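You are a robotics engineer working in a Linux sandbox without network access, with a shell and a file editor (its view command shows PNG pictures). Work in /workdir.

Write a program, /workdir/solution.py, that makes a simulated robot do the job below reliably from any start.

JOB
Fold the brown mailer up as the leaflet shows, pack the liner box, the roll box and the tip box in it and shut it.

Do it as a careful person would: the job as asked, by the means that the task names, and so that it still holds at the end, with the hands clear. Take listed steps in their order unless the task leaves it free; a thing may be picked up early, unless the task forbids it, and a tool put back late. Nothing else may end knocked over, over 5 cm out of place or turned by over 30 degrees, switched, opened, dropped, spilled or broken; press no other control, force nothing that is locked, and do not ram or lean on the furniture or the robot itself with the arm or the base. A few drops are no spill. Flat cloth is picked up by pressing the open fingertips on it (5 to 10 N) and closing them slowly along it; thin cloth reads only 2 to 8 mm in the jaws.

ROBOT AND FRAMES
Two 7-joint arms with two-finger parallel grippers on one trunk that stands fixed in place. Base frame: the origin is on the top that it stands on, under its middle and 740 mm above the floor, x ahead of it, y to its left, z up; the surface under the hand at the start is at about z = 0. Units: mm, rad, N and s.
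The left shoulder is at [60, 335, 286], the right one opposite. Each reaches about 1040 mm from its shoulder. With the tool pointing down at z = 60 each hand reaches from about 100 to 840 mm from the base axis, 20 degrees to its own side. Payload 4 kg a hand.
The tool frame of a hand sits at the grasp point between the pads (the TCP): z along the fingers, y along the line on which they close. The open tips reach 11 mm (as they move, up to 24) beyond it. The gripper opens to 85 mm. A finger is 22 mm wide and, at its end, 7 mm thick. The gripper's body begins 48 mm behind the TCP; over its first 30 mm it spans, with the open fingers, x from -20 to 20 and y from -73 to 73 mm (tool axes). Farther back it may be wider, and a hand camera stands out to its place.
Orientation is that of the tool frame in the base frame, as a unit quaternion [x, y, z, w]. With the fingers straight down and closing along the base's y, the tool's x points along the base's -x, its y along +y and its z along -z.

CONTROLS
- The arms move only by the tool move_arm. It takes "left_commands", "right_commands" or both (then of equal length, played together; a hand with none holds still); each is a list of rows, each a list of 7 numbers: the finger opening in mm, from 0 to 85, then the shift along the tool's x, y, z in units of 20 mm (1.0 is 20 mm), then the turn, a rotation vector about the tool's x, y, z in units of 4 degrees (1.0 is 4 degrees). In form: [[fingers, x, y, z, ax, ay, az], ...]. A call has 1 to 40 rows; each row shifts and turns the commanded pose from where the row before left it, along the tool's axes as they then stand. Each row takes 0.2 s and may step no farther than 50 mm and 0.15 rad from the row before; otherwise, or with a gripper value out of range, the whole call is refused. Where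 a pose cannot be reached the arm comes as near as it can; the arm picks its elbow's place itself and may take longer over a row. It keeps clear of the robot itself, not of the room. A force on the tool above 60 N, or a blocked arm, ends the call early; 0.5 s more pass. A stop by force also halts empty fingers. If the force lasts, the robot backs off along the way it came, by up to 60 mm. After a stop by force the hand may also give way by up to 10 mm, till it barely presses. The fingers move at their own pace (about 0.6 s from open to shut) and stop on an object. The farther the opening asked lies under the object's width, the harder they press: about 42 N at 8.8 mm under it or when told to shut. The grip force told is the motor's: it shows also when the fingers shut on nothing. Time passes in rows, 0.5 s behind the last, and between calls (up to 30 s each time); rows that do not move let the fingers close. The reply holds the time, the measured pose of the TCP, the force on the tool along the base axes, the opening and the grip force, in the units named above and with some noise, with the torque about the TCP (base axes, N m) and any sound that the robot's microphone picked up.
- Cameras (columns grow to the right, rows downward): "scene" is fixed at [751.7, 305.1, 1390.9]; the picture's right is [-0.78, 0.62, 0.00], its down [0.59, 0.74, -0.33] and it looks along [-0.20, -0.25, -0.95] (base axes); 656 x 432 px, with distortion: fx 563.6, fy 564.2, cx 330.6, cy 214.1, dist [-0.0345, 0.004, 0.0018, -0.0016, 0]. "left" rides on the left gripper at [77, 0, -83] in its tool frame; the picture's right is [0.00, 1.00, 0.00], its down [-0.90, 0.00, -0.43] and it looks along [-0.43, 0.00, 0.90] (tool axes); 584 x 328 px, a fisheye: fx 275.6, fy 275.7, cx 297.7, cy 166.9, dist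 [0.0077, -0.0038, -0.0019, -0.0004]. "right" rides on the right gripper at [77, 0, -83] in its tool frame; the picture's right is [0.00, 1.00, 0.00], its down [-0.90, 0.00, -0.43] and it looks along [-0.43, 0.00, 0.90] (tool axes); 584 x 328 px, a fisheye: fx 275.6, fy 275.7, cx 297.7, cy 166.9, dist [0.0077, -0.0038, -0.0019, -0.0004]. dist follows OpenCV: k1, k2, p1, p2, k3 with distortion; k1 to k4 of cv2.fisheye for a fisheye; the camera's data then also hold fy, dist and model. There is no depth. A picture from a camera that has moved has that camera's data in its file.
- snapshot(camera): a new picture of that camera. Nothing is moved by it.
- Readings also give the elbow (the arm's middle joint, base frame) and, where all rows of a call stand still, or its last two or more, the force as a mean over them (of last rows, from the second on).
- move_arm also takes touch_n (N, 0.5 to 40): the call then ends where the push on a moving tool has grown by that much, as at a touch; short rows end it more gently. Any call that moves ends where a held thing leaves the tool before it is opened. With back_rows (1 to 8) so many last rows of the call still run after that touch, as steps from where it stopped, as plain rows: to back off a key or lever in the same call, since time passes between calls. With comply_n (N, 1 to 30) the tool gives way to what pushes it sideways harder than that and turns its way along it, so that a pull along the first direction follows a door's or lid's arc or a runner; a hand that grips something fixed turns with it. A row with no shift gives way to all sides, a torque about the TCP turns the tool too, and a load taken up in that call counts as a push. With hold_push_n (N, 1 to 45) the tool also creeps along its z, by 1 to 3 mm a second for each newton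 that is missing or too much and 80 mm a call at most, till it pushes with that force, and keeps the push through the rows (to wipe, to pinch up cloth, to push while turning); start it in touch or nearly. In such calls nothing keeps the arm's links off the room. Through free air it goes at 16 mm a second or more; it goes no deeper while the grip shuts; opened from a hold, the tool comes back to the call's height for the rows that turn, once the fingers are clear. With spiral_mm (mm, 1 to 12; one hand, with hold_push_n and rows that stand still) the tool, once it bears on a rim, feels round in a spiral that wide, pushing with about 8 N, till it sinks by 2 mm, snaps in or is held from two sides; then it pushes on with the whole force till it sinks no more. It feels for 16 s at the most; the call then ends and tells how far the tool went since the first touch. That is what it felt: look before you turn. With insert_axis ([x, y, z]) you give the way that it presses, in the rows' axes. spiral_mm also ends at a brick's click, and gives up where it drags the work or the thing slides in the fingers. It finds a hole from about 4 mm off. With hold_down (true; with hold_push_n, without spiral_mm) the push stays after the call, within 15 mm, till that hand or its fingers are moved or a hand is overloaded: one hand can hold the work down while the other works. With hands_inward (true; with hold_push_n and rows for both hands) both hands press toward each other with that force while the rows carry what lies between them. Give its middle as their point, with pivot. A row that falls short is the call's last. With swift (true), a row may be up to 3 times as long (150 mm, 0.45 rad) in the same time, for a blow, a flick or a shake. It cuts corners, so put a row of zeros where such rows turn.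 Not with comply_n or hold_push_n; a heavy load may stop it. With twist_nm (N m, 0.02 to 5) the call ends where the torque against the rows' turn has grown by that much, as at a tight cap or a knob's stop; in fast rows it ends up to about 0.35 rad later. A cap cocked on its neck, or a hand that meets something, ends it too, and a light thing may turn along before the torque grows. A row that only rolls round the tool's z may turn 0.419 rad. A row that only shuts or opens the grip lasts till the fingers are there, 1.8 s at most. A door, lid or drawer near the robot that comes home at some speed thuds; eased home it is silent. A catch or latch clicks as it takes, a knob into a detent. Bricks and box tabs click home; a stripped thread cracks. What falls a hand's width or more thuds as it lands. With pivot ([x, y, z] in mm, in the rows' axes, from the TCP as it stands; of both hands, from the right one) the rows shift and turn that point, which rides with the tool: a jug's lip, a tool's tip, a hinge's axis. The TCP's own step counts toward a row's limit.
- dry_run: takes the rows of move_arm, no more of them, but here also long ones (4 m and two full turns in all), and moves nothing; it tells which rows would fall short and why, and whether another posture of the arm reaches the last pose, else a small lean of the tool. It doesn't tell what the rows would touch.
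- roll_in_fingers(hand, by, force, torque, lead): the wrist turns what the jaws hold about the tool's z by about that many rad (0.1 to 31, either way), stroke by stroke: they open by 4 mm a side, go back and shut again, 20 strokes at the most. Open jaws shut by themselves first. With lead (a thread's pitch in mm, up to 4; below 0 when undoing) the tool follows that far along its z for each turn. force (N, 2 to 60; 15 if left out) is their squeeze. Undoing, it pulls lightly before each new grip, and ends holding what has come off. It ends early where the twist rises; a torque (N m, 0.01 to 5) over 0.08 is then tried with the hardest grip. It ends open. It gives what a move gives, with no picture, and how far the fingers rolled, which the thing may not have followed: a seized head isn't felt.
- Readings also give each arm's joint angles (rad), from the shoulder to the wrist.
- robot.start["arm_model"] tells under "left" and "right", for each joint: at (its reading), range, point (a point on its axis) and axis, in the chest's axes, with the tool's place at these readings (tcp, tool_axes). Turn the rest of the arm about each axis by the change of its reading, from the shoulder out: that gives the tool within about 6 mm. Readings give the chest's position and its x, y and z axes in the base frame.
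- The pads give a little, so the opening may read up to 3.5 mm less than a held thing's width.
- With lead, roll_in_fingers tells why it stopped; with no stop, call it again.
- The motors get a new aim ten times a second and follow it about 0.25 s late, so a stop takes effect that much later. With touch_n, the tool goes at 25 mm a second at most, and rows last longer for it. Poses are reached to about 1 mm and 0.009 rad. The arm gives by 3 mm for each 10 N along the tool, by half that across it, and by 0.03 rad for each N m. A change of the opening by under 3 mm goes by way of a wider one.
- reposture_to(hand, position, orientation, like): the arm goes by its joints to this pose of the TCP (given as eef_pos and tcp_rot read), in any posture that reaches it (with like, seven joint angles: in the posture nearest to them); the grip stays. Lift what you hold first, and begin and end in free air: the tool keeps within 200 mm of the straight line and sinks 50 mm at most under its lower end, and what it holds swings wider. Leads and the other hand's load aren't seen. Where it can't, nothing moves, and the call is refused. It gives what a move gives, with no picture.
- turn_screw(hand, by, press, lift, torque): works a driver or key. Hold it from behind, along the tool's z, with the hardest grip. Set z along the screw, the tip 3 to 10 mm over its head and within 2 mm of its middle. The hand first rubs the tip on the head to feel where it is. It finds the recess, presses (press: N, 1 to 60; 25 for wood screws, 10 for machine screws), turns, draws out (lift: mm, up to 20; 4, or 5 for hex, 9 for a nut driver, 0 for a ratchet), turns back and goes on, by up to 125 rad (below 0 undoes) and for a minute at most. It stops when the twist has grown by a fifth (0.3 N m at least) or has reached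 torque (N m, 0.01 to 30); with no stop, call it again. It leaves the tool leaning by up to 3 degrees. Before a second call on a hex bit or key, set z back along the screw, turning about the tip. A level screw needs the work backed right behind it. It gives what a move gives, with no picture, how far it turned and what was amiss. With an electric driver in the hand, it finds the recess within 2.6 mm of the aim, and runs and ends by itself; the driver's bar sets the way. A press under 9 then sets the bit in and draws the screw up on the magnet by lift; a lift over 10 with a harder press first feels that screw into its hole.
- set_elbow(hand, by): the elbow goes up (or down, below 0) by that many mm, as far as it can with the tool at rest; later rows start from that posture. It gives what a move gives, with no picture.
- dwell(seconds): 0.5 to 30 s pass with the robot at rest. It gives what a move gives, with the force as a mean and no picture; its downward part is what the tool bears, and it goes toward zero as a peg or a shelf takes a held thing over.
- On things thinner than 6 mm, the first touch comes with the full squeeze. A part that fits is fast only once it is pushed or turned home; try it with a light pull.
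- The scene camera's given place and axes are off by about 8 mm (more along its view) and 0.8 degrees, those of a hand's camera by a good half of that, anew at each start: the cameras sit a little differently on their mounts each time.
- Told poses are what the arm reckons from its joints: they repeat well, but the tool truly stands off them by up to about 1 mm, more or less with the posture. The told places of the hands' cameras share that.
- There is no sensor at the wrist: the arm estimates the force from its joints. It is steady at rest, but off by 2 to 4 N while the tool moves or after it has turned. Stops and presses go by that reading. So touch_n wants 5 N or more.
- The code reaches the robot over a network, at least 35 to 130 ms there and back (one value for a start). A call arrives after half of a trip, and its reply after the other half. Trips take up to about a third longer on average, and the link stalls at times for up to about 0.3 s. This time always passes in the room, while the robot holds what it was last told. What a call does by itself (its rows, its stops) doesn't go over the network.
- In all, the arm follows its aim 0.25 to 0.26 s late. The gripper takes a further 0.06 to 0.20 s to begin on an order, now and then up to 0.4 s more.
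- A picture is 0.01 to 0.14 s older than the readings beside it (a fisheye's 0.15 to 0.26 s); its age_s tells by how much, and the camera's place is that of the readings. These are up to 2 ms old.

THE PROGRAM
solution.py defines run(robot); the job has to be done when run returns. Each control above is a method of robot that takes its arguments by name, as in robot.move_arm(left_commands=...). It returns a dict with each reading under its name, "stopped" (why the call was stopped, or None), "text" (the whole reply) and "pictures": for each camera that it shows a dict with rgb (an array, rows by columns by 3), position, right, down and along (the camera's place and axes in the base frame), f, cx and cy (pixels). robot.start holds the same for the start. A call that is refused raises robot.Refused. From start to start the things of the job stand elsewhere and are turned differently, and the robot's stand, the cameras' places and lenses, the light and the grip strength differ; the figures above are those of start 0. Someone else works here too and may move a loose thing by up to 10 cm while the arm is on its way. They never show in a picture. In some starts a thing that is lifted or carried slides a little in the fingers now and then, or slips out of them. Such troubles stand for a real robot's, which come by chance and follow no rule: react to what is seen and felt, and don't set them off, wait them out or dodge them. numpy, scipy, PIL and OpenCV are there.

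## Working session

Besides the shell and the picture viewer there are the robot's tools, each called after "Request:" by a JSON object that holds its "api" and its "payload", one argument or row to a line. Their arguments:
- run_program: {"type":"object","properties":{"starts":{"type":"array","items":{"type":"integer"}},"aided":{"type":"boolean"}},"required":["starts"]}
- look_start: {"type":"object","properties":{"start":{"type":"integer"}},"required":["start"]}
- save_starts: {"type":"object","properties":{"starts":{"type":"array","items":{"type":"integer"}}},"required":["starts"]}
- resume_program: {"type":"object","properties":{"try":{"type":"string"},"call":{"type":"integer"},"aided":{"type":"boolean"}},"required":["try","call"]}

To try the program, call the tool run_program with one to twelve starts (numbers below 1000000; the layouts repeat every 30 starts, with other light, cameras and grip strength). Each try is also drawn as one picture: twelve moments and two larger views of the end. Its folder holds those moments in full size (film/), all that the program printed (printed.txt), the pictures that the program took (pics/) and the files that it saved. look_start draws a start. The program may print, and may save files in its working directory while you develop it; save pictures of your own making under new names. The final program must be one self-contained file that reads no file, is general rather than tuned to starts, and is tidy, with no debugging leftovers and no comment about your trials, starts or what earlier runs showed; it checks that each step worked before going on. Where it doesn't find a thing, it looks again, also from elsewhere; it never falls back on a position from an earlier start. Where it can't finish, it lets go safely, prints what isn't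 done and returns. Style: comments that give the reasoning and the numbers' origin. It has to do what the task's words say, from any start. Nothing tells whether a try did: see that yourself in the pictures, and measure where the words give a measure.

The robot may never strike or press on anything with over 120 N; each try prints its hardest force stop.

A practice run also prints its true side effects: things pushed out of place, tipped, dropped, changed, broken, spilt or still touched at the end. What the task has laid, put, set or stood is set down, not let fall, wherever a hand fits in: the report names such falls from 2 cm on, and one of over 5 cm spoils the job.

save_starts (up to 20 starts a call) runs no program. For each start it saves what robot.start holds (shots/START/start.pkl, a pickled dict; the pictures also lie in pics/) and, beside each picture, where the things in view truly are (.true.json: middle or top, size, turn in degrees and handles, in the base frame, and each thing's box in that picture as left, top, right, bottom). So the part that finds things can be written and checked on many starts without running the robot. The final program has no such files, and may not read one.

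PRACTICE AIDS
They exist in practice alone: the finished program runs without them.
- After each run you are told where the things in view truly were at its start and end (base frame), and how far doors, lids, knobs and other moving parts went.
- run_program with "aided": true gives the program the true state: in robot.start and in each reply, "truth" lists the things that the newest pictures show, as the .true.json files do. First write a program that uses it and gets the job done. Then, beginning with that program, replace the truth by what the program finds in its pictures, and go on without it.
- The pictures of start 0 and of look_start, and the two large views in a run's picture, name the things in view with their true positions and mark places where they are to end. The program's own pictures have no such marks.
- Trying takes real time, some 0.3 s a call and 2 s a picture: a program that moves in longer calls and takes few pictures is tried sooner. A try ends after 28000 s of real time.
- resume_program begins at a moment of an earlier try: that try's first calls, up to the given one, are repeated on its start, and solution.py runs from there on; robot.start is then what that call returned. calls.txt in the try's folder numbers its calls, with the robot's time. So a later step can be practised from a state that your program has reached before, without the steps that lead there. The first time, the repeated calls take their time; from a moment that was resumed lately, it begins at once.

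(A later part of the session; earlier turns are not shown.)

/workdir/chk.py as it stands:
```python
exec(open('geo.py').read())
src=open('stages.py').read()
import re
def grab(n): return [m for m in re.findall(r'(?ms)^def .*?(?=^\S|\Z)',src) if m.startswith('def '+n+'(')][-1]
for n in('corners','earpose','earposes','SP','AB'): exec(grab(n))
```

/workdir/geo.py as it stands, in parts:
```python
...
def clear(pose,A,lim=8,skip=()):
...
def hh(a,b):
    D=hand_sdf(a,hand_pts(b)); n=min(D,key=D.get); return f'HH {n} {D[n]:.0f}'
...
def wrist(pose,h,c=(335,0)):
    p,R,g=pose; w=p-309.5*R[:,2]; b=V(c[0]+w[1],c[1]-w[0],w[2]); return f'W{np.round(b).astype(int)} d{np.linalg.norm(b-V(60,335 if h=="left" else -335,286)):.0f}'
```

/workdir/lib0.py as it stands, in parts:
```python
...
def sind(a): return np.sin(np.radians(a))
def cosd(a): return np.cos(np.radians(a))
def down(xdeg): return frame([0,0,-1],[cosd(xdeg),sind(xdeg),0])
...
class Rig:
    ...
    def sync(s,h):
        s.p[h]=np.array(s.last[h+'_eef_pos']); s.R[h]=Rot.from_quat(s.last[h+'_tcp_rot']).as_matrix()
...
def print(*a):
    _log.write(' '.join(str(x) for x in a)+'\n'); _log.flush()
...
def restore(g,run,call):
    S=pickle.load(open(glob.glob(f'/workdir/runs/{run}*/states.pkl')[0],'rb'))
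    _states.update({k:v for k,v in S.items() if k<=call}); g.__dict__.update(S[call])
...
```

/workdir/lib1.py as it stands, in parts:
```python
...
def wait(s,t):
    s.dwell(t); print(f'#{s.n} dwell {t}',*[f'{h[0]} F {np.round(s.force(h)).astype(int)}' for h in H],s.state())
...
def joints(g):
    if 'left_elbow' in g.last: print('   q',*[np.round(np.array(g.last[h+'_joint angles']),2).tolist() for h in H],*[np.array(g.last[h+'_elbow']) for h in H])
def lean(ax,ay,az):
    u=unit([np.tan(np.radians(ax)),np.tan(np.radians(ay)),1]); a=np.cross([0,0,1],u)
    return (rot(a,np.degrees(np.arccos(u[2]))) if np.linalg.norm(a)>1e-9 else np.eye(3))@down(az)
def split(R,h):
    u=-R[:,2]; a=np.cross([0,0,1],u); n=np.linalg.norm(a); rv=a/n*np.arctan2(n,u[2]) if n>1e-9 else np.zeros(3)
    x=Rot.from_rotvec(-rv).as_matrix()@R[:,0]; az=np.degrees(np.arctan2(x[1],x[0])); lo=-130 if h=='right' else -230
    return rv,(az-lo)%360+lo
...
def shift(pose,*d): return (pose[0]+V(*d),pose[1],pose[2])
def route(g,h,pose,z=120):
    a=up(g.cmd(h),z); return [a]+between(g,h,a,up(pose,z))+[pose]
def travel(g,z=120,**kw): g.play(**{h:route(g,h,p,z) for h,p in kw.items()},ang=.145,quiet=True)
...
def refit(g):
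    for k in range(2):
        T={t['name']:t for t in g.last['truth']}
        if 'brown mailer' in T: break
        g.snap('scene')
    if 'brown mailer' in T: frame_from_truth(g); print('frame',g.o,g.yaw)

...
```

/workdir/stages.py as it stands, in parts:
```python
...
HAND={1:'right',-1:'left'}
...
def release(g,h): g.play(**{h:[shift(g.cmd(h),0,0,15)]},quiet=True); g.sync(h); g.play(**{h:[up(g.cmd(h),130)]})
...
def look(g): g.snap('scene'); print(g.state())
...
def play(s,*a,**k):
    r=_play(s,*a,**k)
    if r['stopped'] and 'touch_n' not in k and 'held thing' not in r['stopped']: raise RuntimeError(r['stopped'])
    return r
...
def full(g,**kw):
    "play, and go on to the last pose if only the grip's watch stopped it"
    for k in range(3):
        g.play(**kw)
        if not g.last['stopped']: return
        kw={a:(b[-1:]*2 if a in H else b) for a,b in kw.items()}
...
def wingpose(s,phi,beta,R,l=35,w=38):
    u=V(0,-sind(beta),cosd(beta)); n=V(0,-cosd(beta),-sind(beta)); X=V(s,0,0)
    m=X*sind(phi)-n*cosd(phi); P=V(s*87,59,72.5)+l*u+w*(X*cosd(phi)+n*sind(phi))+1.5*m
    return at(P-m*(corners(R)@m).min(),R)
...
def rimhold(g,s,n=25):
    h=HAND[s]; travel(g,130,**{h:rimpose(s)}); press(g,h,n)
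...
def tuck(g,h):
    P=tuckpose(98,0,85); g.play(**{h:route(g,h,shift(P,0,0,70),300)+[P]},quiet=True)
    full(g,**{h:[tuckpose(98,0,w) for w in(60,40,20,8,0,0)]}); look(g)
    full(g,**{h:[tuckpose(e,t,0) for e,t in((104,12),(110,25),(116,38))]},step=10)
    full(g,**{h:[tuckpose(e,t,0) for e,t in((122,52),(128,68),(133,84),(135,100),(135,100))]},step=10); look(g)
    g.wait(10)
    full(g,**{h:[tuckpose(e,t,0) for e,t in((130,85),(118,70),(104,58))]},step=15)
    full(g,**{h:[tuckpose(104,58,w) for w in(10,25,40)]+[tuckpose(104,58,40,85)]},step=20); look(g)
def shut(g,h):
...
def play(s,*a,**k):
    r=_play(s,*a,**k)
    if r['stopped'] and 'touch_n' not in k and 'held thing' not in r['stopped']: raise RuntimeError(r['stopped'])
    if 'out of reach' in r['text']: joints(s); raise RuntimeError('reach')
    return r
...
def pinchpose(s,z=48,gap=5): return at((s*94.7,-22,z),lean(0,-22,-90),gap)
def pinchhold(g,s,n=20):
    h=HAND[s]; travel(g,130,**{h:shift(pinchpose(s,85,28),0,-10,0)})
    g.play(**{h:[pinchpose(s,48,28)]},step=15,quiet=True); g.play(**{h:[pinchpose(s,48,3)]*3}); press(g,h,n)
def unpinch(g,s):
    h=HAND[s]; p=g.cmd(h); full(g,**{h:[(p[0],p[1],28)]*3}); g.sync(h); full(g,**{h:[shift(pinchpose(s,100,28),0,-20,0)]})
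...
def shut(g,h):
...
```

```bash
cd /workdir; ./lg | cut -c1-220
```

```text
 q [-0.49, 0.33, -1.04, 2.2, 0.4, 0.8, 2.31] [-0.14, 0.28, -0.69, 2.16, 0.25, 0.78, 2.45] [173.2 400. 685.1] [170.1 -352.1 691.]
frame [354. -2. 0.] -89.0
#181 R tip [94.7 -21.8 46.9] err [-0. 0.2 -1.2] F [-1 -1 -4] gap 9.6 25.6 | 
#182 R tip [94.5 -21.3 45.9] err [-0.2 0.4 -2.3] F [1 -4 20] gap 9.6 25.8 | 
#184 L tip [-130.1 41.8 135.6] err [-0.3 0.2 0.] F [-2 1 1]  | BW 90 LLW 9 lid 20 
#185 L tip [-75.9 27.8 142.4] err [-0.1 0.4 -0.3] F [-1 1 2]  | LLW 2 lid 31 TF -1 
#186 L tip [-46.5 57. 139.] err [0.9 0.8 -0.1] F [-1 0 0]  | lid 16 
#188 dwell 10 l F [-2 1 0] r F [1 -3 20] | 
#189 L tip [-144.8 -27.4 169.4] err [-0.4 0.2 -0.9] F [0 0 2]  | lid 3 
#191 R tip [95. -22.4 37.6] err [0.4 -0.3 -9.2] F [-2 -2 -4] gap 27.6 0.0 | RWT 85 
#192 R tip [94.2 -41.3 99.9] err [-0.5 0.5 -0.1] F [-2 0 -4] gap 27.6 0.0 | 
frame [354. -1. 0.] -89.0
#195 L tip [-94.9 -21.2 46.8] err [-0.1 0.9 -1.2] F [-1 1 0] gap 9.6 25.4  | LIW 87 
#196 L tip [-94.7 -20.9 46.7] err [0.1 1. -1.4] F [-3 -2 20] gap 9.6 25.7  | 
#198  R tip [130.1 41.5 136.2] err [0.3 0. 0.6] F [-2 1 -3] | lid 18 RLW 8 
#199  R tip [75.9 27.6 143.2] err [0. 0.2 0.5] F [-2 0 -4] | lid 31 RLW 2 
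#200  R tip [47.2 56.5 139.6] err [-0.2 0.3 0.5] F [0 -1 -3] | lid 16 
#202 dwell 10 l F [-4 -3 21] r F [1 -1 -3] | 
#203  R tip [144.9 -28.3 170.1] err [0.5 -0.6 -0.2] F [-4 -1 -3] | M [2 -1 2] y-1 lid 4 
| M [2 -1 2] y-1 
frame [353. -3. 0.] -90.0
#207  R tip [45.4 78.2 210.9] err [0.5 -0.3 0.4] F [1 0 -1] gap 3.1 33.6 | lid -9 
#209  R tip [45.1 104.6 203.1] err [0.2 0.6 3.4] F [2 -1 4] gap 3.1 33.4 | BW 85 lid -17 TF 34 
#210  R tip [45.2 121.5 172.8] err [0.4 1.7 4.7] F [2 2 4] gap 3.1 33.5 | lid -36 TF 97 
#212 dwell 10 l F [-3 -2 21] r F [-2 1 3] | 
#213  R tip [45.5 70.9 202.9] err [0.4 1.3 1.4] F [-2 2 -1] gap 3.1 34.0 | lid -6 TF 55 
#214  R tip [45. 26.2 246.7] err [0.1 0.1 0.3] F [-2 2 -2] gap 40.0 0.1 | 
#216 L tip [-96.1 -22.1 39.3] err [0.2 -0.1 -8.4] F [-1 -1 0] gap 27.6 0.0 RESYNC | LWT 92 
#217 L tip [-94.7 -41.9 100.3] err [-0. 0.1 0.3] F [-2 0 2] gap 27.6 0.1 | 
frame [354. -3. 0.] -90.0
#219 L tip [-101.9 -34.7 70.4] err [0.7 0.3 -11.8] F [0 -2 25] | 
 q [0.06, 0.44, -0.42, 2.41, -0.97, 0.21, -1.05] [2.36, 0.77, 1.79, 2.2, -0.53, 0.52, -1.95] [235. 326. 667.9] [-142.9 -112.1 583.9]
#221  R tip [24.5 -34.5 158.9] err [-0.5 0.8 1.6] F [1 1 0] gap 58.0 0.9 | M [5 -10 2] y-6 LLW -22 lid 39 RLW -1 
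 TEXT stopped in row 14 (right hand): the held thing left the tool; the commanded pose is now the measured one
#222  R tip [24.8 -18.4 110.9] err [-0.2 0.9 3.4] F [0 0 0] gap 53.9 2.4 | M [5 -10 2] y-6 LLW -28 lid 49 TF 122 
#223  R tip [24.5 -18.9 109.4] err [-0.3 0.5 1.7] F [1 1 5] gap 54.9 4.3 | M [5 -10 2] y-6 
#224  R tip [23.9 -23. 98.2] err [-0.9 1.4 2.7] F [-1 2 6] gap 55.2 6.0 | M [5 -10 2] y-6 LLW -42 lid 60 TF 120 
#225  R tip [23.7 -33.4 97.2] err [-1.2 0.8 1.2] F [1 3 3] gap 60.5 1.8 | M [5 -10 2] y-6 LLW -50 lid 69 TF 100 
#226  R tip [23.8 -40.5 98.2] err [-1.1 2.1 2.4] F [0 2 5] gap 70.7 2.4 | M [5 -10 2] y-6 LLW -53 lid 75 RLW -9 TF 99 
#227  R tip [24.1 -45. 92.4] err [-0.8 3.9 2.8] F [-1 5 6] gap 71.6 4.2 | M [5 -11 2] y-6 LLW -56 lid 83 RLW -20 TF 95 
| M [5 -11 2] y-6 
#229  R tip [23.7 -46.2 85.7] err [-1.2 3.5 2.7] F [0 5 6] gap 71.3 3.7 | M [5 -11 2] y-6 LLW -60 lid 89 RLW -30 
| M [5 -11 2] y-6 
#231  R tip [23.8 -46.8 81.7] err [-1.1 3. 2.6] F [0 4 6] gap 71.3 3.3 | M [5 -11 2] y-6 LLW -63 lid 93 RLW -35 
| M [5 -11 2] y-6 
#233 dwell 3 l F [0 0 26] r F [0 3 6] | M [5 -11 2] y-6 
#234  R tip [25.3 -47.3 97.5] err [0.3 0.1 -0.7] F [1 1 -2] gap 70.4 0.1 | M [5 -11 2] y-6 LLW -58 lid 85 RLW -26 
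| M [5 -11 2] y-6 
#236 dwell 5 l F [0 0 25] r F [1 1 -2] | M [5 -11 2] y-6 
#237  R tip [24.1 -48.7 82.5] err [-0.8 1.2 2.3] F [0 3 3] gap 70.7 2.1 | M [5 -11 2] y-6 LLW -62 lid 92 RLW -34 
#238  R tip [24.1 -44.6 77.] err [-0.8 5. -3.8] F [1 6 8] gap 72.5 5.4 | M [5 -11 2] y-6 LLW -64 lid 94 RLW -36 
| M [5 -11 2] y-6 
#240 dwell 15 l F [0 -1 25] r F [0 3 4] | M [5 -11 2] y-7 
#242  R tip [24.7 -49.6 115.2] err [0.3 0.5 0.4] F [1 1 -3] gap 70.4 0.0 | M [5 -11 2] y-7 
| M [5 -11 2] y-7 
#244 dwell 5 l F [-1 0 25] r F [0 1 -2] | M [5 -11 2] y-7 
#246 L tip [-102.8 -35.3 107.6] err [0.1 -1.1 0.] F [0 -1 -1] | M [7 -12 2] y-6 LLW -45 lid 72 RLW -19 
| M [7 -12 2] y-6 
```

```bash
cd /workdir
cat >> stages.py <<'E'
WING=[(-25,-13,32,24,28,40),(0,-7,32,20,28,40),(20,-3,32,14,28,40),(45,-3,34,6,32,40),(65,-4,33,0,46,43),(85,-6,28,-2,58,45),(105,-9,24,-6,58,45),(125,-12,20,-11,58,45),(145,-15,15,-14,58,45),(163,-17,10,-15,58,45)]
def wingposes(s): return [wingpose(s,p,b,lean(s*ax,ay,-90),l,w) for p,b,ax,ay,l,w in WING]
def wing(g,s):
    h=HAND[s]; P=wingposes(s); out=shift(P[0],s*75,0,0)
    g.play(**{h:route(g,h,shift(out,0,-130,0),130)+[out,P[0]]},quiet=True)
    g.play(**{h:P[1:4]},step=8); g.play(**{h:P[4:6]},step=10); g.play(**{h:P[6:8]},step=10); g.play(**{h:P[8:]+P[-1:]},step=10)
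    g.wait(10)
    g.play(**{h:P[8:4:-1]+[shift(P[5],s*25,0,0),shift(P[5],s*50,-50,30)]},step=20); look(g)
    if g.ang['LLW' if s<0 else 'RLW']<80: raise RuntimeError('wing')
E
```

```text
(no output)
```

Request:
{"api": "resume_program", "payload": {
  "try": "034_start27",
  "call": 177,
  "aided": true
}}

```text
start 27: the program crashed; ended at 518 s after 13 calls; force stops 0; side effects: parcel right side is still touched; parcel right inner is still touched; picture: runs/038_start27/film.png
truly, at the start (base frame, mm): brown mailer middle [315.0, -7.0, 2.0], turned -126.0 degrees; liner box middle [215.0, 253.0, 8.0], turned -14.0 degrees; brown mailer inside top [318.0, -10.0, 3.0], turned -126.0 degrees; roll box middle [52.0, 146.0, 8.0], turned 5.0 degrees; tip box middle [642.0, -301.0, 8.0], turned 150.0 degrees; brown mailer tuck flap middle [539.0, -169.0, 2.0], turned to -0.0 degrees (shut 90.0, open 0.0); brown mailer right lid wing middle [400.0, -209.0, 2.0], turned to 0.0 degrees (shut 90.0, open 0.0); brown mailer lid middle [467.0, -117.0, 2.0], turned to -0.0 degrees (shut 90.0, open 0.0); brown mailer left inner wall middle [438.0, 164.0, 2.0], turned to -0.0 degrees (shut 90.0, open 0.0); brown mailer left wall top middle [416.0, 133.0, 2.0], turned to -0.0 degrees (shut 90.0, open 0.0); brown mailer left outer wall middle [393.0, 101.0, 2.0], turned to -0.0 degrees (shut 90.0, open 0.0); brown mailer left front ear middle [310.0, 146.0, 2.0], turned to -0.0 degrees (shut 90.0, open 0.0); brown mailer left back ear middle [461.0, 37.0, 2.0], turned to 0.0 degrees (shut 90.0, open 0.0); brown mailer right back ear middle [319.0, -160.0, 2.0], turned to 0.0 degrees (shut 90.0, open 0.0); brown mailer back wall middle [391.0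, -63.0, 2.0], turned to -0.0 degrees (shut 90.0, open 0.0); brown mailer left lid wing middle [533.0, -25.0, 2.0], turned to 0.0 degrees (shut 90.0, open 0.0)
truly, at the end (base frame, mm): brown mailer middle [352.0, 0.0, 2.0], turned -88.0 degrees; liner box middle [340.0, 1.0, 27.0], turned -88.0 degrees; roll box middle [348.0, 33.0, 11.0], turned -178.0 degrees; tip box middle [351.0, -34.0, 11.0], turned -178.0 degrees; brown mailer right wall top middle [355.0, -95.0, 73.0], turned to 85.9 degrees (shut 90.0, open 0.0); brown mailer right front ear middle [323.0, -96.0, 35.0], turned to 89.6 degrees (shut 90.0, open 0.0); brown mailer right inner wall middle [355.0, -92.0, 38.0], turned to 94.4 degrees (shut 90.0, open 0.0); brown mailer right outer wall middle [355.0, -99.0, 37.0], turned to 90.0 degrees (shut 90.0, open 0.0); brown mailer right back ear middle [387.0, -94.0, 35.0], turned to 89.6 degrees (shut 90.0, open 0.0); brown mailer front wall middle [294.0, -2.0, 37.0], turned to 90.5 degrees (shut 90.0, open 0.0); brown mailer left lid wing middle [397.0, 114.0, 130.0], turned to 9.3 degrees (shut 90.0, open 0.0); brown mailer right lid wing middle [408.0, -112.0, 130.0], turned to 0.8 degrees (shut 90.0, open 0.0); brown mailer back wall middle [410.0, 2.0, 37.0], turned to 91.1 degrees (shut 90.0, open 0.0); brown mailer left wall top middle [349.0, 95.0, 72.0], turned to 93.4 degrees (shut 90.0, open 0.0); brown mailer lid middle [405.0, 1.0, 130.0], turned to 3.5 degrees (shut 90.0, open 0.0); brown mailer left outer wall middle [349.0, 98.0, 37.0], turned to 89.6 degrees (shut 90.0, open 0.0)
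truly, parts that move: brown mailer tuck flap turns from 90 (shut) to 0 (open) degrees: -0 at the start, -1.2 to 1.1 on the way, 0.1 at the end; brown mailer right lid wing turns from 90 (shut) to 0 (open) degrees: 0 at the start, 0 to 0.8 on the way, 0.8 at the end; brown mailer lid turns from 90 (shut) to 0 (open) degrees: -0 at the start, -7.6 to 31.6 on the way, 3.5 at the end; brown mailer left inner wall turns from 90 (shut) to 0 (open) degrees: -0 at the start, -0 to 85.9 on the way, 85.9 at the end; brown mailer left wall top turns from 90 (shut) to 0 (open) degrees: -0 at the start, -0 to 93.7 on the way, 93.4 at the end; brown mailer left outer wall turns from 90 (shut) to 0 (open) degrees: -0 at the start, -0 to 89.6 on the way, 89.6 at the end; brown mailer left front ear turns from 90 (shut) to 0 (open) degrees: -0 at the start, -0 to 89.5 on the way, 89.5 at the end; brown mailer left back ear turns from 90 (shut) to 0 (open) degrees: 0 at the start, 0 to 89.5 on the way, 89.5 at the end
Traceback (most recent call last):
  File "solution.py", line 5, in run
    pinchhold(g,1); wing(g,-1); unpinch(g,1); refit(g)
                    ~~~~^^^^^^
  File "<string>", line 421, in wing
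RuntimeError: wing
```

```bash
cd /workdir; ./lg | cut -c1-220
```

```text
 q [-0.48, 0.33, -1.03, 2.2, 0.4, 0.8, 2.31] [-0.13, 0.28, -0.69, 2.16, 0.25, 0.78, 2.44] [173.2 399. 685.1] [171.1 -351.1 691.]
frame [354. -2. 0.] -89.0
#181 R tip [94.4 -21.8 47.] err [-0.3 0.2 -1.1] F [-1 0 -4] gap 9.6 23.0 | 
#182 R tip [94.3 -21.4 46.] err [-0.4 0.3 -2.2] F [1 -4 20] gap 9.6 23.2 | 
#184 L tip [-125.5 43.9 105.6] err [-0.3 1.4 0.2] F [-2 2 0]  | M [-2 -2 2] y1 LLW 22 
#185 L tip [-101.9 22.4 135.4] err [-0.1 0.9 0.6] F [-2 0 1]  | M [-2 -2 2] y1 LLW 15 lid 32 
#186 L tip [-71.7 28.7 139.] err [0.2 1.1 0.6] F [-1 1 0]  | M [-2 -2 2] y1 LLW 10 lid 30 TF -1 
#187 L tip [-47. 53. 135.4] err [0.3 0.6 0.2] F [-2 0 2]  | M [-2 -2 2] y1 BW 91 lid 16 
#188 dwell 10 l F [-2 1 2] r F [0 -4 19] | M [-2 -2 2] y1 
#189 L tip [-151.5 -28.3 164.5] err [0.2 0.3 -0.3] F [0 0 0]  | M [-2 -2 2] y1 lid 4 
| M [-2 -2 2] y1 
```

```bash
cd /workdir
cat >> stages.py <<'E'
WING=[(-25,22,22),(0,22,22),(20,22,18),(45,22,10),(70,22,2),(95,22,-4),(120,20,-9),(140,16,-12),(160,10,-13)]
def wingposes(s): return [wingpose(s,p,-13,lean(s*ax,ay,-90),60,45) for p,ax,ay in WING]
def tuckpose(e,t,gap,b=16,s=1):
    v=V(-cosd(e-t),sind(e-t)); P=V(58.5,72.5)+114.5*V(-cosd(e),sind(e))+b*v; R=lean(0,e-t-90,90-90*s)
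    return (V(s*32,*P)-24*R[:,2],R,gap)
def lidhold(g,s,n=16):
    h=HAND[s]; P=tuckpose(103,0,85,s=s); g.play(**{h:route(g,h,tuckpose(103,0,85,85,s),300)+[P]},quiet=True)
    full(g,**{h:[tuckpose(103,0,w,s=s) for w in(60,40,20,8,0,0)]})
    g.play(**{h:[g.cmd(h)]*6},hold_push_n=n,hold_down=True)
def lidfree(g,s):
    h=HAND[s]; full(g,**{h:[tuckpose(103,0,0,s=s)]+[tuckpose(103,0,w,s=s) for w in(15,40)]}); g.sync(h)
    full(g,**{h:[tuckpose(103,0,40,90,s),(V(s*220,-20,300),lean(0,0,90-90*s),0)]})
def wing(g,s):
    h=HAND[s]; P=wingposes(s); out=shift(P[0],s*75,0,0)
    g.play(**{h:route(g,h,shift(out,0,-130,0),160)+[out,P[0]]},quiet=True)
    g.play(**{h:P[1:4]},step=10); g.play(**{h:P[4:7]},step=12); g.play(**{h:P[7:]+P[-1:]},step=12)
    g.wait(10)
    g.play(**{h:P[7:3:-1]+[shift(P[4],s*25,0,0),shift(P[4],s*70,-50,30)]},step=20); look(g)
def tuck(g,h):
    full(g,**{h:[tuckpose(e,t,0) for e,t in((103,0),(105,12),(110,25),(116,38))]},step=10)
    full(g,**{h:[tuckpose(e,t,0) for e,t in((122,52),(128,68),(133,84),(135,100),(135,100))]},step=10)
    g.wait(10)
    full(g,**{h:[tuckpose(e,t,0) for e,t in((130,85),(118,70),(104,58))]},step=15)
    full(g,**{h:[tuckpose(104,58,w) for w in(10,25,40)]+[tuckpose(104,58,40,85)]},step=20); look(g)
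E
cat > solution.py <<'E'
exec(open('/workdir/stages.py').read())
def run(robot):
    g=Rig(robot); restore(g,'034',177); g.sync('left'); g.sync('right')
    travel(g,160,right=(V(220,-20,160),down(-90),0),left=(V(-230,-20,160),down(-90),0)); refit(g)
    lidhold(g,-1); wing(g,1); lidfree(g,-1); refit(g)
    lidhold(g,1); wing(g,-1); refit(g); pinchhold(g,-1); tuck(g,'right'); joints(g); unpinch(g,-1); refit(g); rimhold(g,-1); joints(g); shut(g,'right'); release(g,'left'); look(g)
E
cat > c1.py <<'E'
exec(open('chk.py').read())
for n in('wingpose','wingposes','rimpose','lidpts','apose','vpose','tuckpose','pinchpose'): exec(grab(n))
exec([l for l in src.split('\n') if l.startswith('WING=')][-1])
B={'FW':90,'BW':90,'FE':90,'BE':90,'OW':90,'WT':90,'IW':90}; sk=('LOW','LWT','LIW','LFE','LBE')
Hp=tuckpose(103,0,3,s=-1)
for (p,ax,ay),P in zip(WING,wingposes(1)):
    print(p,clear(P,{**B,'lid':-13,'RLW':max(p,0),'LLW':97}),hh(P,Hp),wrist(P,'right'))
for e,t in((103,0),(135,100),(118,70),(104,58)):
    P=tuckpose(e,t,3); print('tuck',e,t,clear(P,{**B,'lid':90-e,'TF':t,'LW':100}),hh(P,pinchpose(-1,48,10)),wrist(P,'right'))
E
python3 c1.py
```

```text
-25  HH link 96 W[ 558 -238  413] d523
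0 RLW:pad 0 HH link 105 W[ 537 -249  418] d502
20 RLW:pad 1 HH link 107 W[ 502 -254  428] d471
45 RLW:pad 3, RLW:back 1 HH link 104 W[ 442 -254  441] d420
70 RLW:pad 3, RLW:back 0 HH link 95 W[ 382 -241  449] d373
95 RLW:pad 3, RLW:back 0 HH link 87 W[ 341 -219  450] d346
120 RLW:pad 2, RLW:back 1 HH link 74 W[ 314 -189  451] d336
140 RLW:pad 0 HH link 55 W[ 303 -151  454] d348
160 RLW:pad 0 HH link 35 W[ 307 -106  458] d378
tuck 103 0 TF:pad -0, TF:link -0 HH back 133 W[498 -32 525] d584
tuck 135 100 TF:pad -0, TF:link -0 HH wrist 35 W[188 -32 354] d336
tuck 118 70 TF:pad -0, TF:link -0 HH wrist 47 W[213 -32 433] d370
tuck 104 58 TF:pad -0, TF:link -0 HH wrist 39 W[178 -32 435] d358
```

Request:
{"api": "resume_program", "payload": {
  "try": "034_start27",
  "call": 177,
  "aided": true
}}

```text
start 27: the program ran to its end; ended at 677 s after 68 calls; force stops 0; side effects: none; picture: runs/039_start27/film.png
truly, at the start (base frame, mm): brown mailer middle [315.0, -7.0, 2.0], turned -126.0 degrees; liner box middle [215.0, 253.0, 8.0], turned -14.0 degrees; brown mailer inside top [318.0, -10.0, 3.0], turned -126.0 degrees; roll box middle [52.0, 146.0, 8.0], turned 5.0 degrees; tip box middle [642.0, -301.0, 8.0], turned 150.0 degrees; brown mailer tuck flap middle [539.0, -169.0, 2.0], turned to -0.0 degrees (shut 90.0, open 0.0); brown mailer right lid wing middle [400.0, -209.0, 2.0], turned to 0.0 degrees (shut 90.0, open 0.0); brown mailer lid middle [467.0, -117.0, 2.0], turned to -0.0 degrees (shut 90.0, open 0.0); brown mailer left inner wall middle [438.0, 164.0, 2.0], turned to -0.0 degrees (shut 90.0, open 0.0); brown mailer left wall top middle [416.0, 133.0, 2.0], turned to -0.0 degrees (shut 90.0, open 0.0); brown mailer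 left outer wall middle [393.0, 101.0, 2.0], turned to -0.0 degrees (shut 90.0, open 0.0); brown mailer left front ear middle [310.0, 146.0, 2.0], turned to -0.0 degrees (shut 90.0, open 0.0); brown mailer left back ear middle [461.0, 37.0, 2.0], turned to 0.0 degrees (shut 90.0, open 0.0); brown mailer right back ear middle [319.0, -160.0, 2.0], turned to 0.0 degrees (shut 90.0, open 0.0); brown mailer back wall middle [391.0, -63.0, 2.0], turned to -0.0 degrees (shut 90.0, open 0.0); brown mailer left lid wing middle [533.0, -25.0, 2.0], turned to 0.0 degrees (shut 90.0, open 0.0)
truly, at the end (base frame, mm): brown mailer middle [351.0, -2.0, 2.0], turned -90.0 degrees; liner box middle [339.0, -1.0, 27.0], turned -90.0 degrees; roll box middle [348.0, 31.0, 11.0], turned -180.0 degrees; tip box middle [349.0, -36.0, 11.0], turned -180.0 degrees; brown mailer left wall top middle [352.0, 93.0, 72.0], turned to 92.3 degrees (shut 90.0, open 0.0); brown mailer lid middle [351.0, -2.0, 70.0], turned to 91.2 degrees (shut 90.0, open 0.0); brown mailer front wall middle [292.0, -2.0, 37.0], turned to 89.2 degrees (shut 90.0, open 0.0); brown mailer tuck flap middle [295.0, -2.0, 36.0], turned to 88.4 degrees (shut 90.0, open 0.0); brown mailer left lid wing middle [353.0, 83.0, 44.0], turned to 94.2 degrees (shut 90.0, open 0.0); brown mailer left outer wall middle [352.0, 96.0, 37.0], turned to 89.6 degrees (shut 90.0, open 0.0); brown mailer right wall top middle [351.0, -98.0, 73.0], turned to 85.6 degrees (shut 90.0, open 0.0); brown mailer left inner wall middle [352.0, 89.0, 37.0], turned to 87.2 degrees (shut 90.0, open 0.0); brown mailer right lid wing middle [352.0, -87.0, 44.0], turned to 94.2 degrees (shut 90.0, open 0.0); brown mailer left back ear middle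 [384.0, 93.0, 35.0], turned to 89.5 degrees (shut 90.0, open 0.0); brown mailer right inner wall middle [351.0, -94.0, 38.0], turned to 93.8 degrees (shut 90.0, open 0.0); brown mailer right outer wall middle [351.0, -101.0, 37.0], turned to 89.6 degrees (shut 90.0, open 0.0)
truly, parts that move: brown mailer tuck flap turns from 90 (shut) to 0 (open) degrees: -0 at the start, -2.7 to 113.2 on the way, 88.4 at the end; brown mailer right lid wing turns from 90 (shut) to 0 (open) degrees: 0 at the start, 0 to 158.2 on the way, 94.2 at the end; brown mailer lid turns from 90 (shut) to 0 (open) degrees: -0 at the start, -49 to 91.2 on the way, 91.2 at the end; brown mailer left inner wall turns from 90 (shut) to 0 (open) degrees: -0 at the start, -0 to 87.2 on the way, 87.2 at the end; brown mailer left wall top turns from 90 (shut) to 0 (open) degrees: -0 at the start, -0 to 93.7 on the way, 92.3 at the end; brown mailer left outer wall turns from 90 (shut) to 0 (open) degrees: -0 at the start, -0 to 90.3 on the way, 89.6 at the end; brown mailer left front ear turns from 90 (shut) to 0 (open) degrees: -0 at the start, -0 to 90 on the way, 89.5 at the end; brown mailer left back ear turns from 90 (shut) to 0 (open) degrees: 0 at the start, 0 to 90 on the way, 89.5 at the end
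```

```bash
cd /workdir; ./lg | cut -c1-220
```

```text
frame [354. -2. 0.] -89.0
#181 L tip [-32.8 88.6 199.9] err [-0.8 0.7 0.5] F [0 1 -1] gap 2.8 33.3  | lid -5 TF -3 
#182 L tip [-33. 89.8 199.7] err [-1. 1.7 0.3] F [-2 2 16] gap 2.8 33.7  | 
#184  R tip [131.2 52.7 134.3] err [0.9 -0. -1.3] F [-2 2 -5] | BW 90 lid -13 RLW 39 TF 0 
#185  R tip [76.8 28.1 140.1] err [0.9 -0. -1.1] F [0 -1 -5] | RLW 114 
#186  R tip [49. 45.7 136.1] err [-0.1 -0.1 -1.] F [-1 -2 -4] | RLW 158 
#187 dwell 10 l F [-1 4 14] r F [-1 -3 -4] | 
#188  R tip [186.6 -14.1 168.1] err [0.6 -0.3 -1.2] F [-3 -2 -4] | RLW 94 
#190 L tip [-31.7 84.3 191.3] err [0.3 -3.9 -10.6] F [1 0 0] gap 40.0 0.1 RESYNC  | lid -8 
#191 L tip [-220.1 -19.5 275.8] err [-0.2 0.4 0.] F [1 1 0]  | 
frame [354. -2. 0.] -89.0
#194 R tip [32.6 88. 198.2] err [0.5 0.3 -1.3] F [2 -1 -1] gap 2.8 33.4 | lid -14 
#195 R tip [32.6 89.1 197.8] err [0.6 1.1 -1.6] F [4 4 16] gap 2.8 33.8 | 
#198 L tip [-131.7 53.9 135.3] err [-1.3 1.2 -0.2] F [-2 2 2]  | LLW 38 lid -16 TF 2 
#199 L tip [-76.6 28.2 141.6] err [-0.6 0. 0.4] F [-1 0 2]  | LLW 115 
#200 L tip [-49.7 45.5 137.9] err [-0.5 -0.4 0.7] F [0 -3 0]  | LLW 158 
#201 dwell 10 l F [-1 -3 0] r F [2 4 15] | 
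#202 L tip [-186.5 -12.2 170.] err [-0.5 1.6 0.6] F [0 0 1]  | LLW 94 
frame [353. -2. 0.] -89.0
#206 L tip [-95.4 -21. 47.8] err [-0.7 1. -0.3] F [-1 -1 1] gap 9.6 25.6  | 
#207 L tip [-95.2 -20.9 47.6] err [-0.6 0.9 -0.5] F [-3 -3 19] gap 9.6 25.8  | 
#208  R tip [32.6 105.5 189.1] err [0.7 0.1 -1.8] F [2 3 11] gap 3.1 33.5 | lid -28 TF 39 
#209  R tip [32.7 127.8 159.] err [0.9 1.1 -3.8] F [3 7 10] gap 3.1 33.4 | lid -48 TF 103 
#210 dwell 10 l F [-3 -5 19] r F [2 6 6] | M [0 -2 2] y-1 
#211  R tip [33.5 76.6 192.8] err [1.3 1.1 -2.5] F [3 5 13] gap 2.8 33.8 | M [0 -2 2] y-1 lid -18 TF 62 
#212  R tip [32.4 22.4 237.7] err [0.3 -3. -8.6] F [-1 1 -2] gap 39.7 0.1 RESYNC | M [0 -2 2] y-1 
| M [0 -2 2] y-1 
#214 L tip [-95.3 -20.6 42.2] err [0. 0.9 -6.4] F [-1 0 2] gap 27.6 0.0 RESYNC | M [0 -2 2] y-1 LIW 87 LWT 92 
#215 L tip [-94.5 -42.7 100.2] err [0.2 -0.9 0.2] F [-1 0 2] gap 27.6 0.0 | M [0 -2 2] y-1 
frame [351. -2. 0.] -90.0
#217 L tip [-102. -36.2 70.6] err [0.8 -1.1 -11.5] F [0 -3 25] | 
 q [0.13, 0.41, -0.33, 2.42, -1.04, 0.24, -0.98] [2.35, 0.71, 1.68, 2.18, -0.36, 0.48, -2.15] [226.1 313. 672.] [-127.9 -123.9 601.]
#219  R tip [24.7 -35.4 157.4] err [-0.3 -0.1 -0.] F [0 0 1] gap 58.3 0.7 | lid 42 TF 60 
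#220  R tip [24.6 -20.1 108.1] err [-0.4 -0.7 0.7] F [-1 -2 1] gap 53.6 1.5 | lid 51 TF 113 
 TEXT stopped in row 5 (right hand): the held thing left the tool; the commanded pose is now the measured one
#221  R tip [24.6 -23.9 96.1] err [-0.4 0.4 1.] F [0 -2 -1] gap 53.3 1.2 | lid 60 
#222  R tip [24.6 -24. 95.] err [-0.4 0.5 0.] F [-1 -2 -1] gap 53.3 1.6 | 
#223  R tip [24.5 -31.1 97.5] err [-0.5 3. 1.5] F [0 1 1] gap 60.5 1.6 RESYNC | lid 64 TF 107 
#224  R tip [25.3 -43.4 95.9] err [0.3 -0.6 0.] F [-1 3 1] gap 70.7 0.9 | lid 75 TF 102 
#225  R tip [25.4 -49.8 89.3] err [0.4 -0.6 -0.1] F [0 4 2] gap 70.7 1.7 | lid 82 TF 97 
#227  R tip [25.6 -51.4 82.] err [0.6 -1.4 -0.9] F [0 3 2] gap 70.7 1.1 | lid 88 
#229  R tip [25.5 -51.2 78.5] err [0.5 -1.1 -0.4] F [0 1 3] gap 70.4 0.9 | lid 91 
#231 dwell 3 l F [0 -2 25] r F [0 1 3] | 
#232  R tip [25.5 -48.7 96.7] err [0.5 -1.2 -1.5] F [1 0 -3] gap 70.4 0.0 | 
#234 dwell 5 l F [0 -2 25] r F [0 0 -2] | 
#235  R tip [25.9 -51.4 79.1] err [0.8 -1.3 -1.1] F [0 0 0] gap 70.4 0.1 | 
#236  R tip [25.2 -46.7 75.1] err [0.2 3. -5.7] F [1 5 8] gap 72.5 4.9 | 
#238 dwell 15 l F [0 -1 25] r F [0 3 4] | 
#240  R tip [25.6 -50.7 114.5] err [0.2 0.7 -0.3] F [0 1 -1] gap 70.4 0.0 | 
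#242 dwell 5 l F [0 -2 25] r F [0 1 -1] | 
#244 L tip [-102.7 -35. 107.9] err [-0.1 1. 0.3] F [1 -1 -1] | 
```

View /workdir/runs/039_start27/film.png

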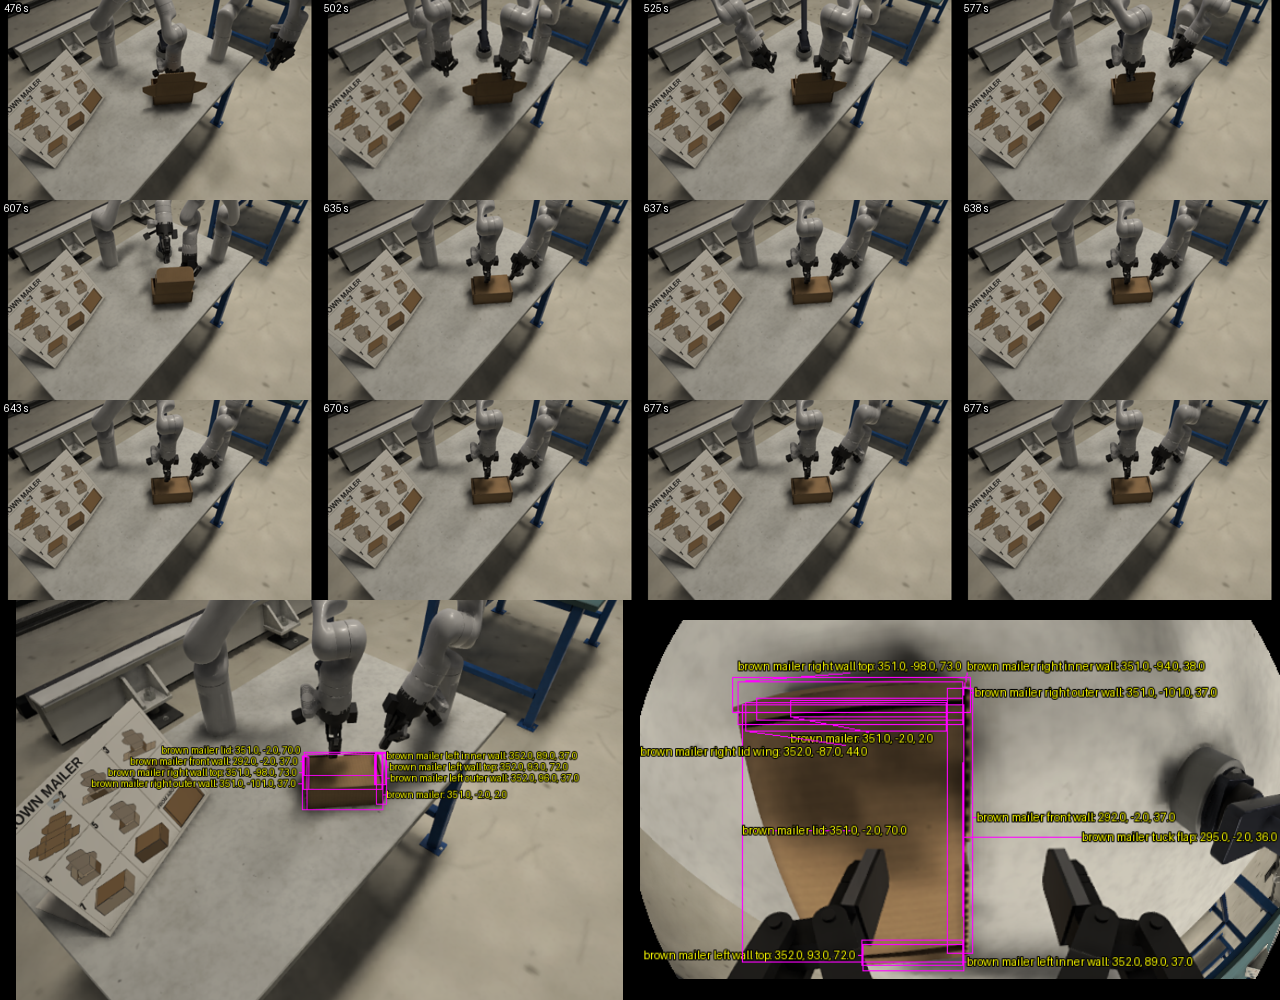

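```bash
cd /workdir
cp stages.py stages_039.py; python3 - <<'E'
import cv2,numpy as np
o=[]
for n in(0,3,8,11,15,19,20,21,26):
    im=cv2.imread(f'/workdir/shots/{n}/pics/000_scene.png'); cv2.putText(im,str(n),(3,20),0,.7,(0,255,255),2); o.append(im)
cv2.imwrite('/workdir/v/a.png',np.vstack([np.hstack(o[i:i+3]) for i in(0,3,6)]))
E
```

```text
(no output)
```

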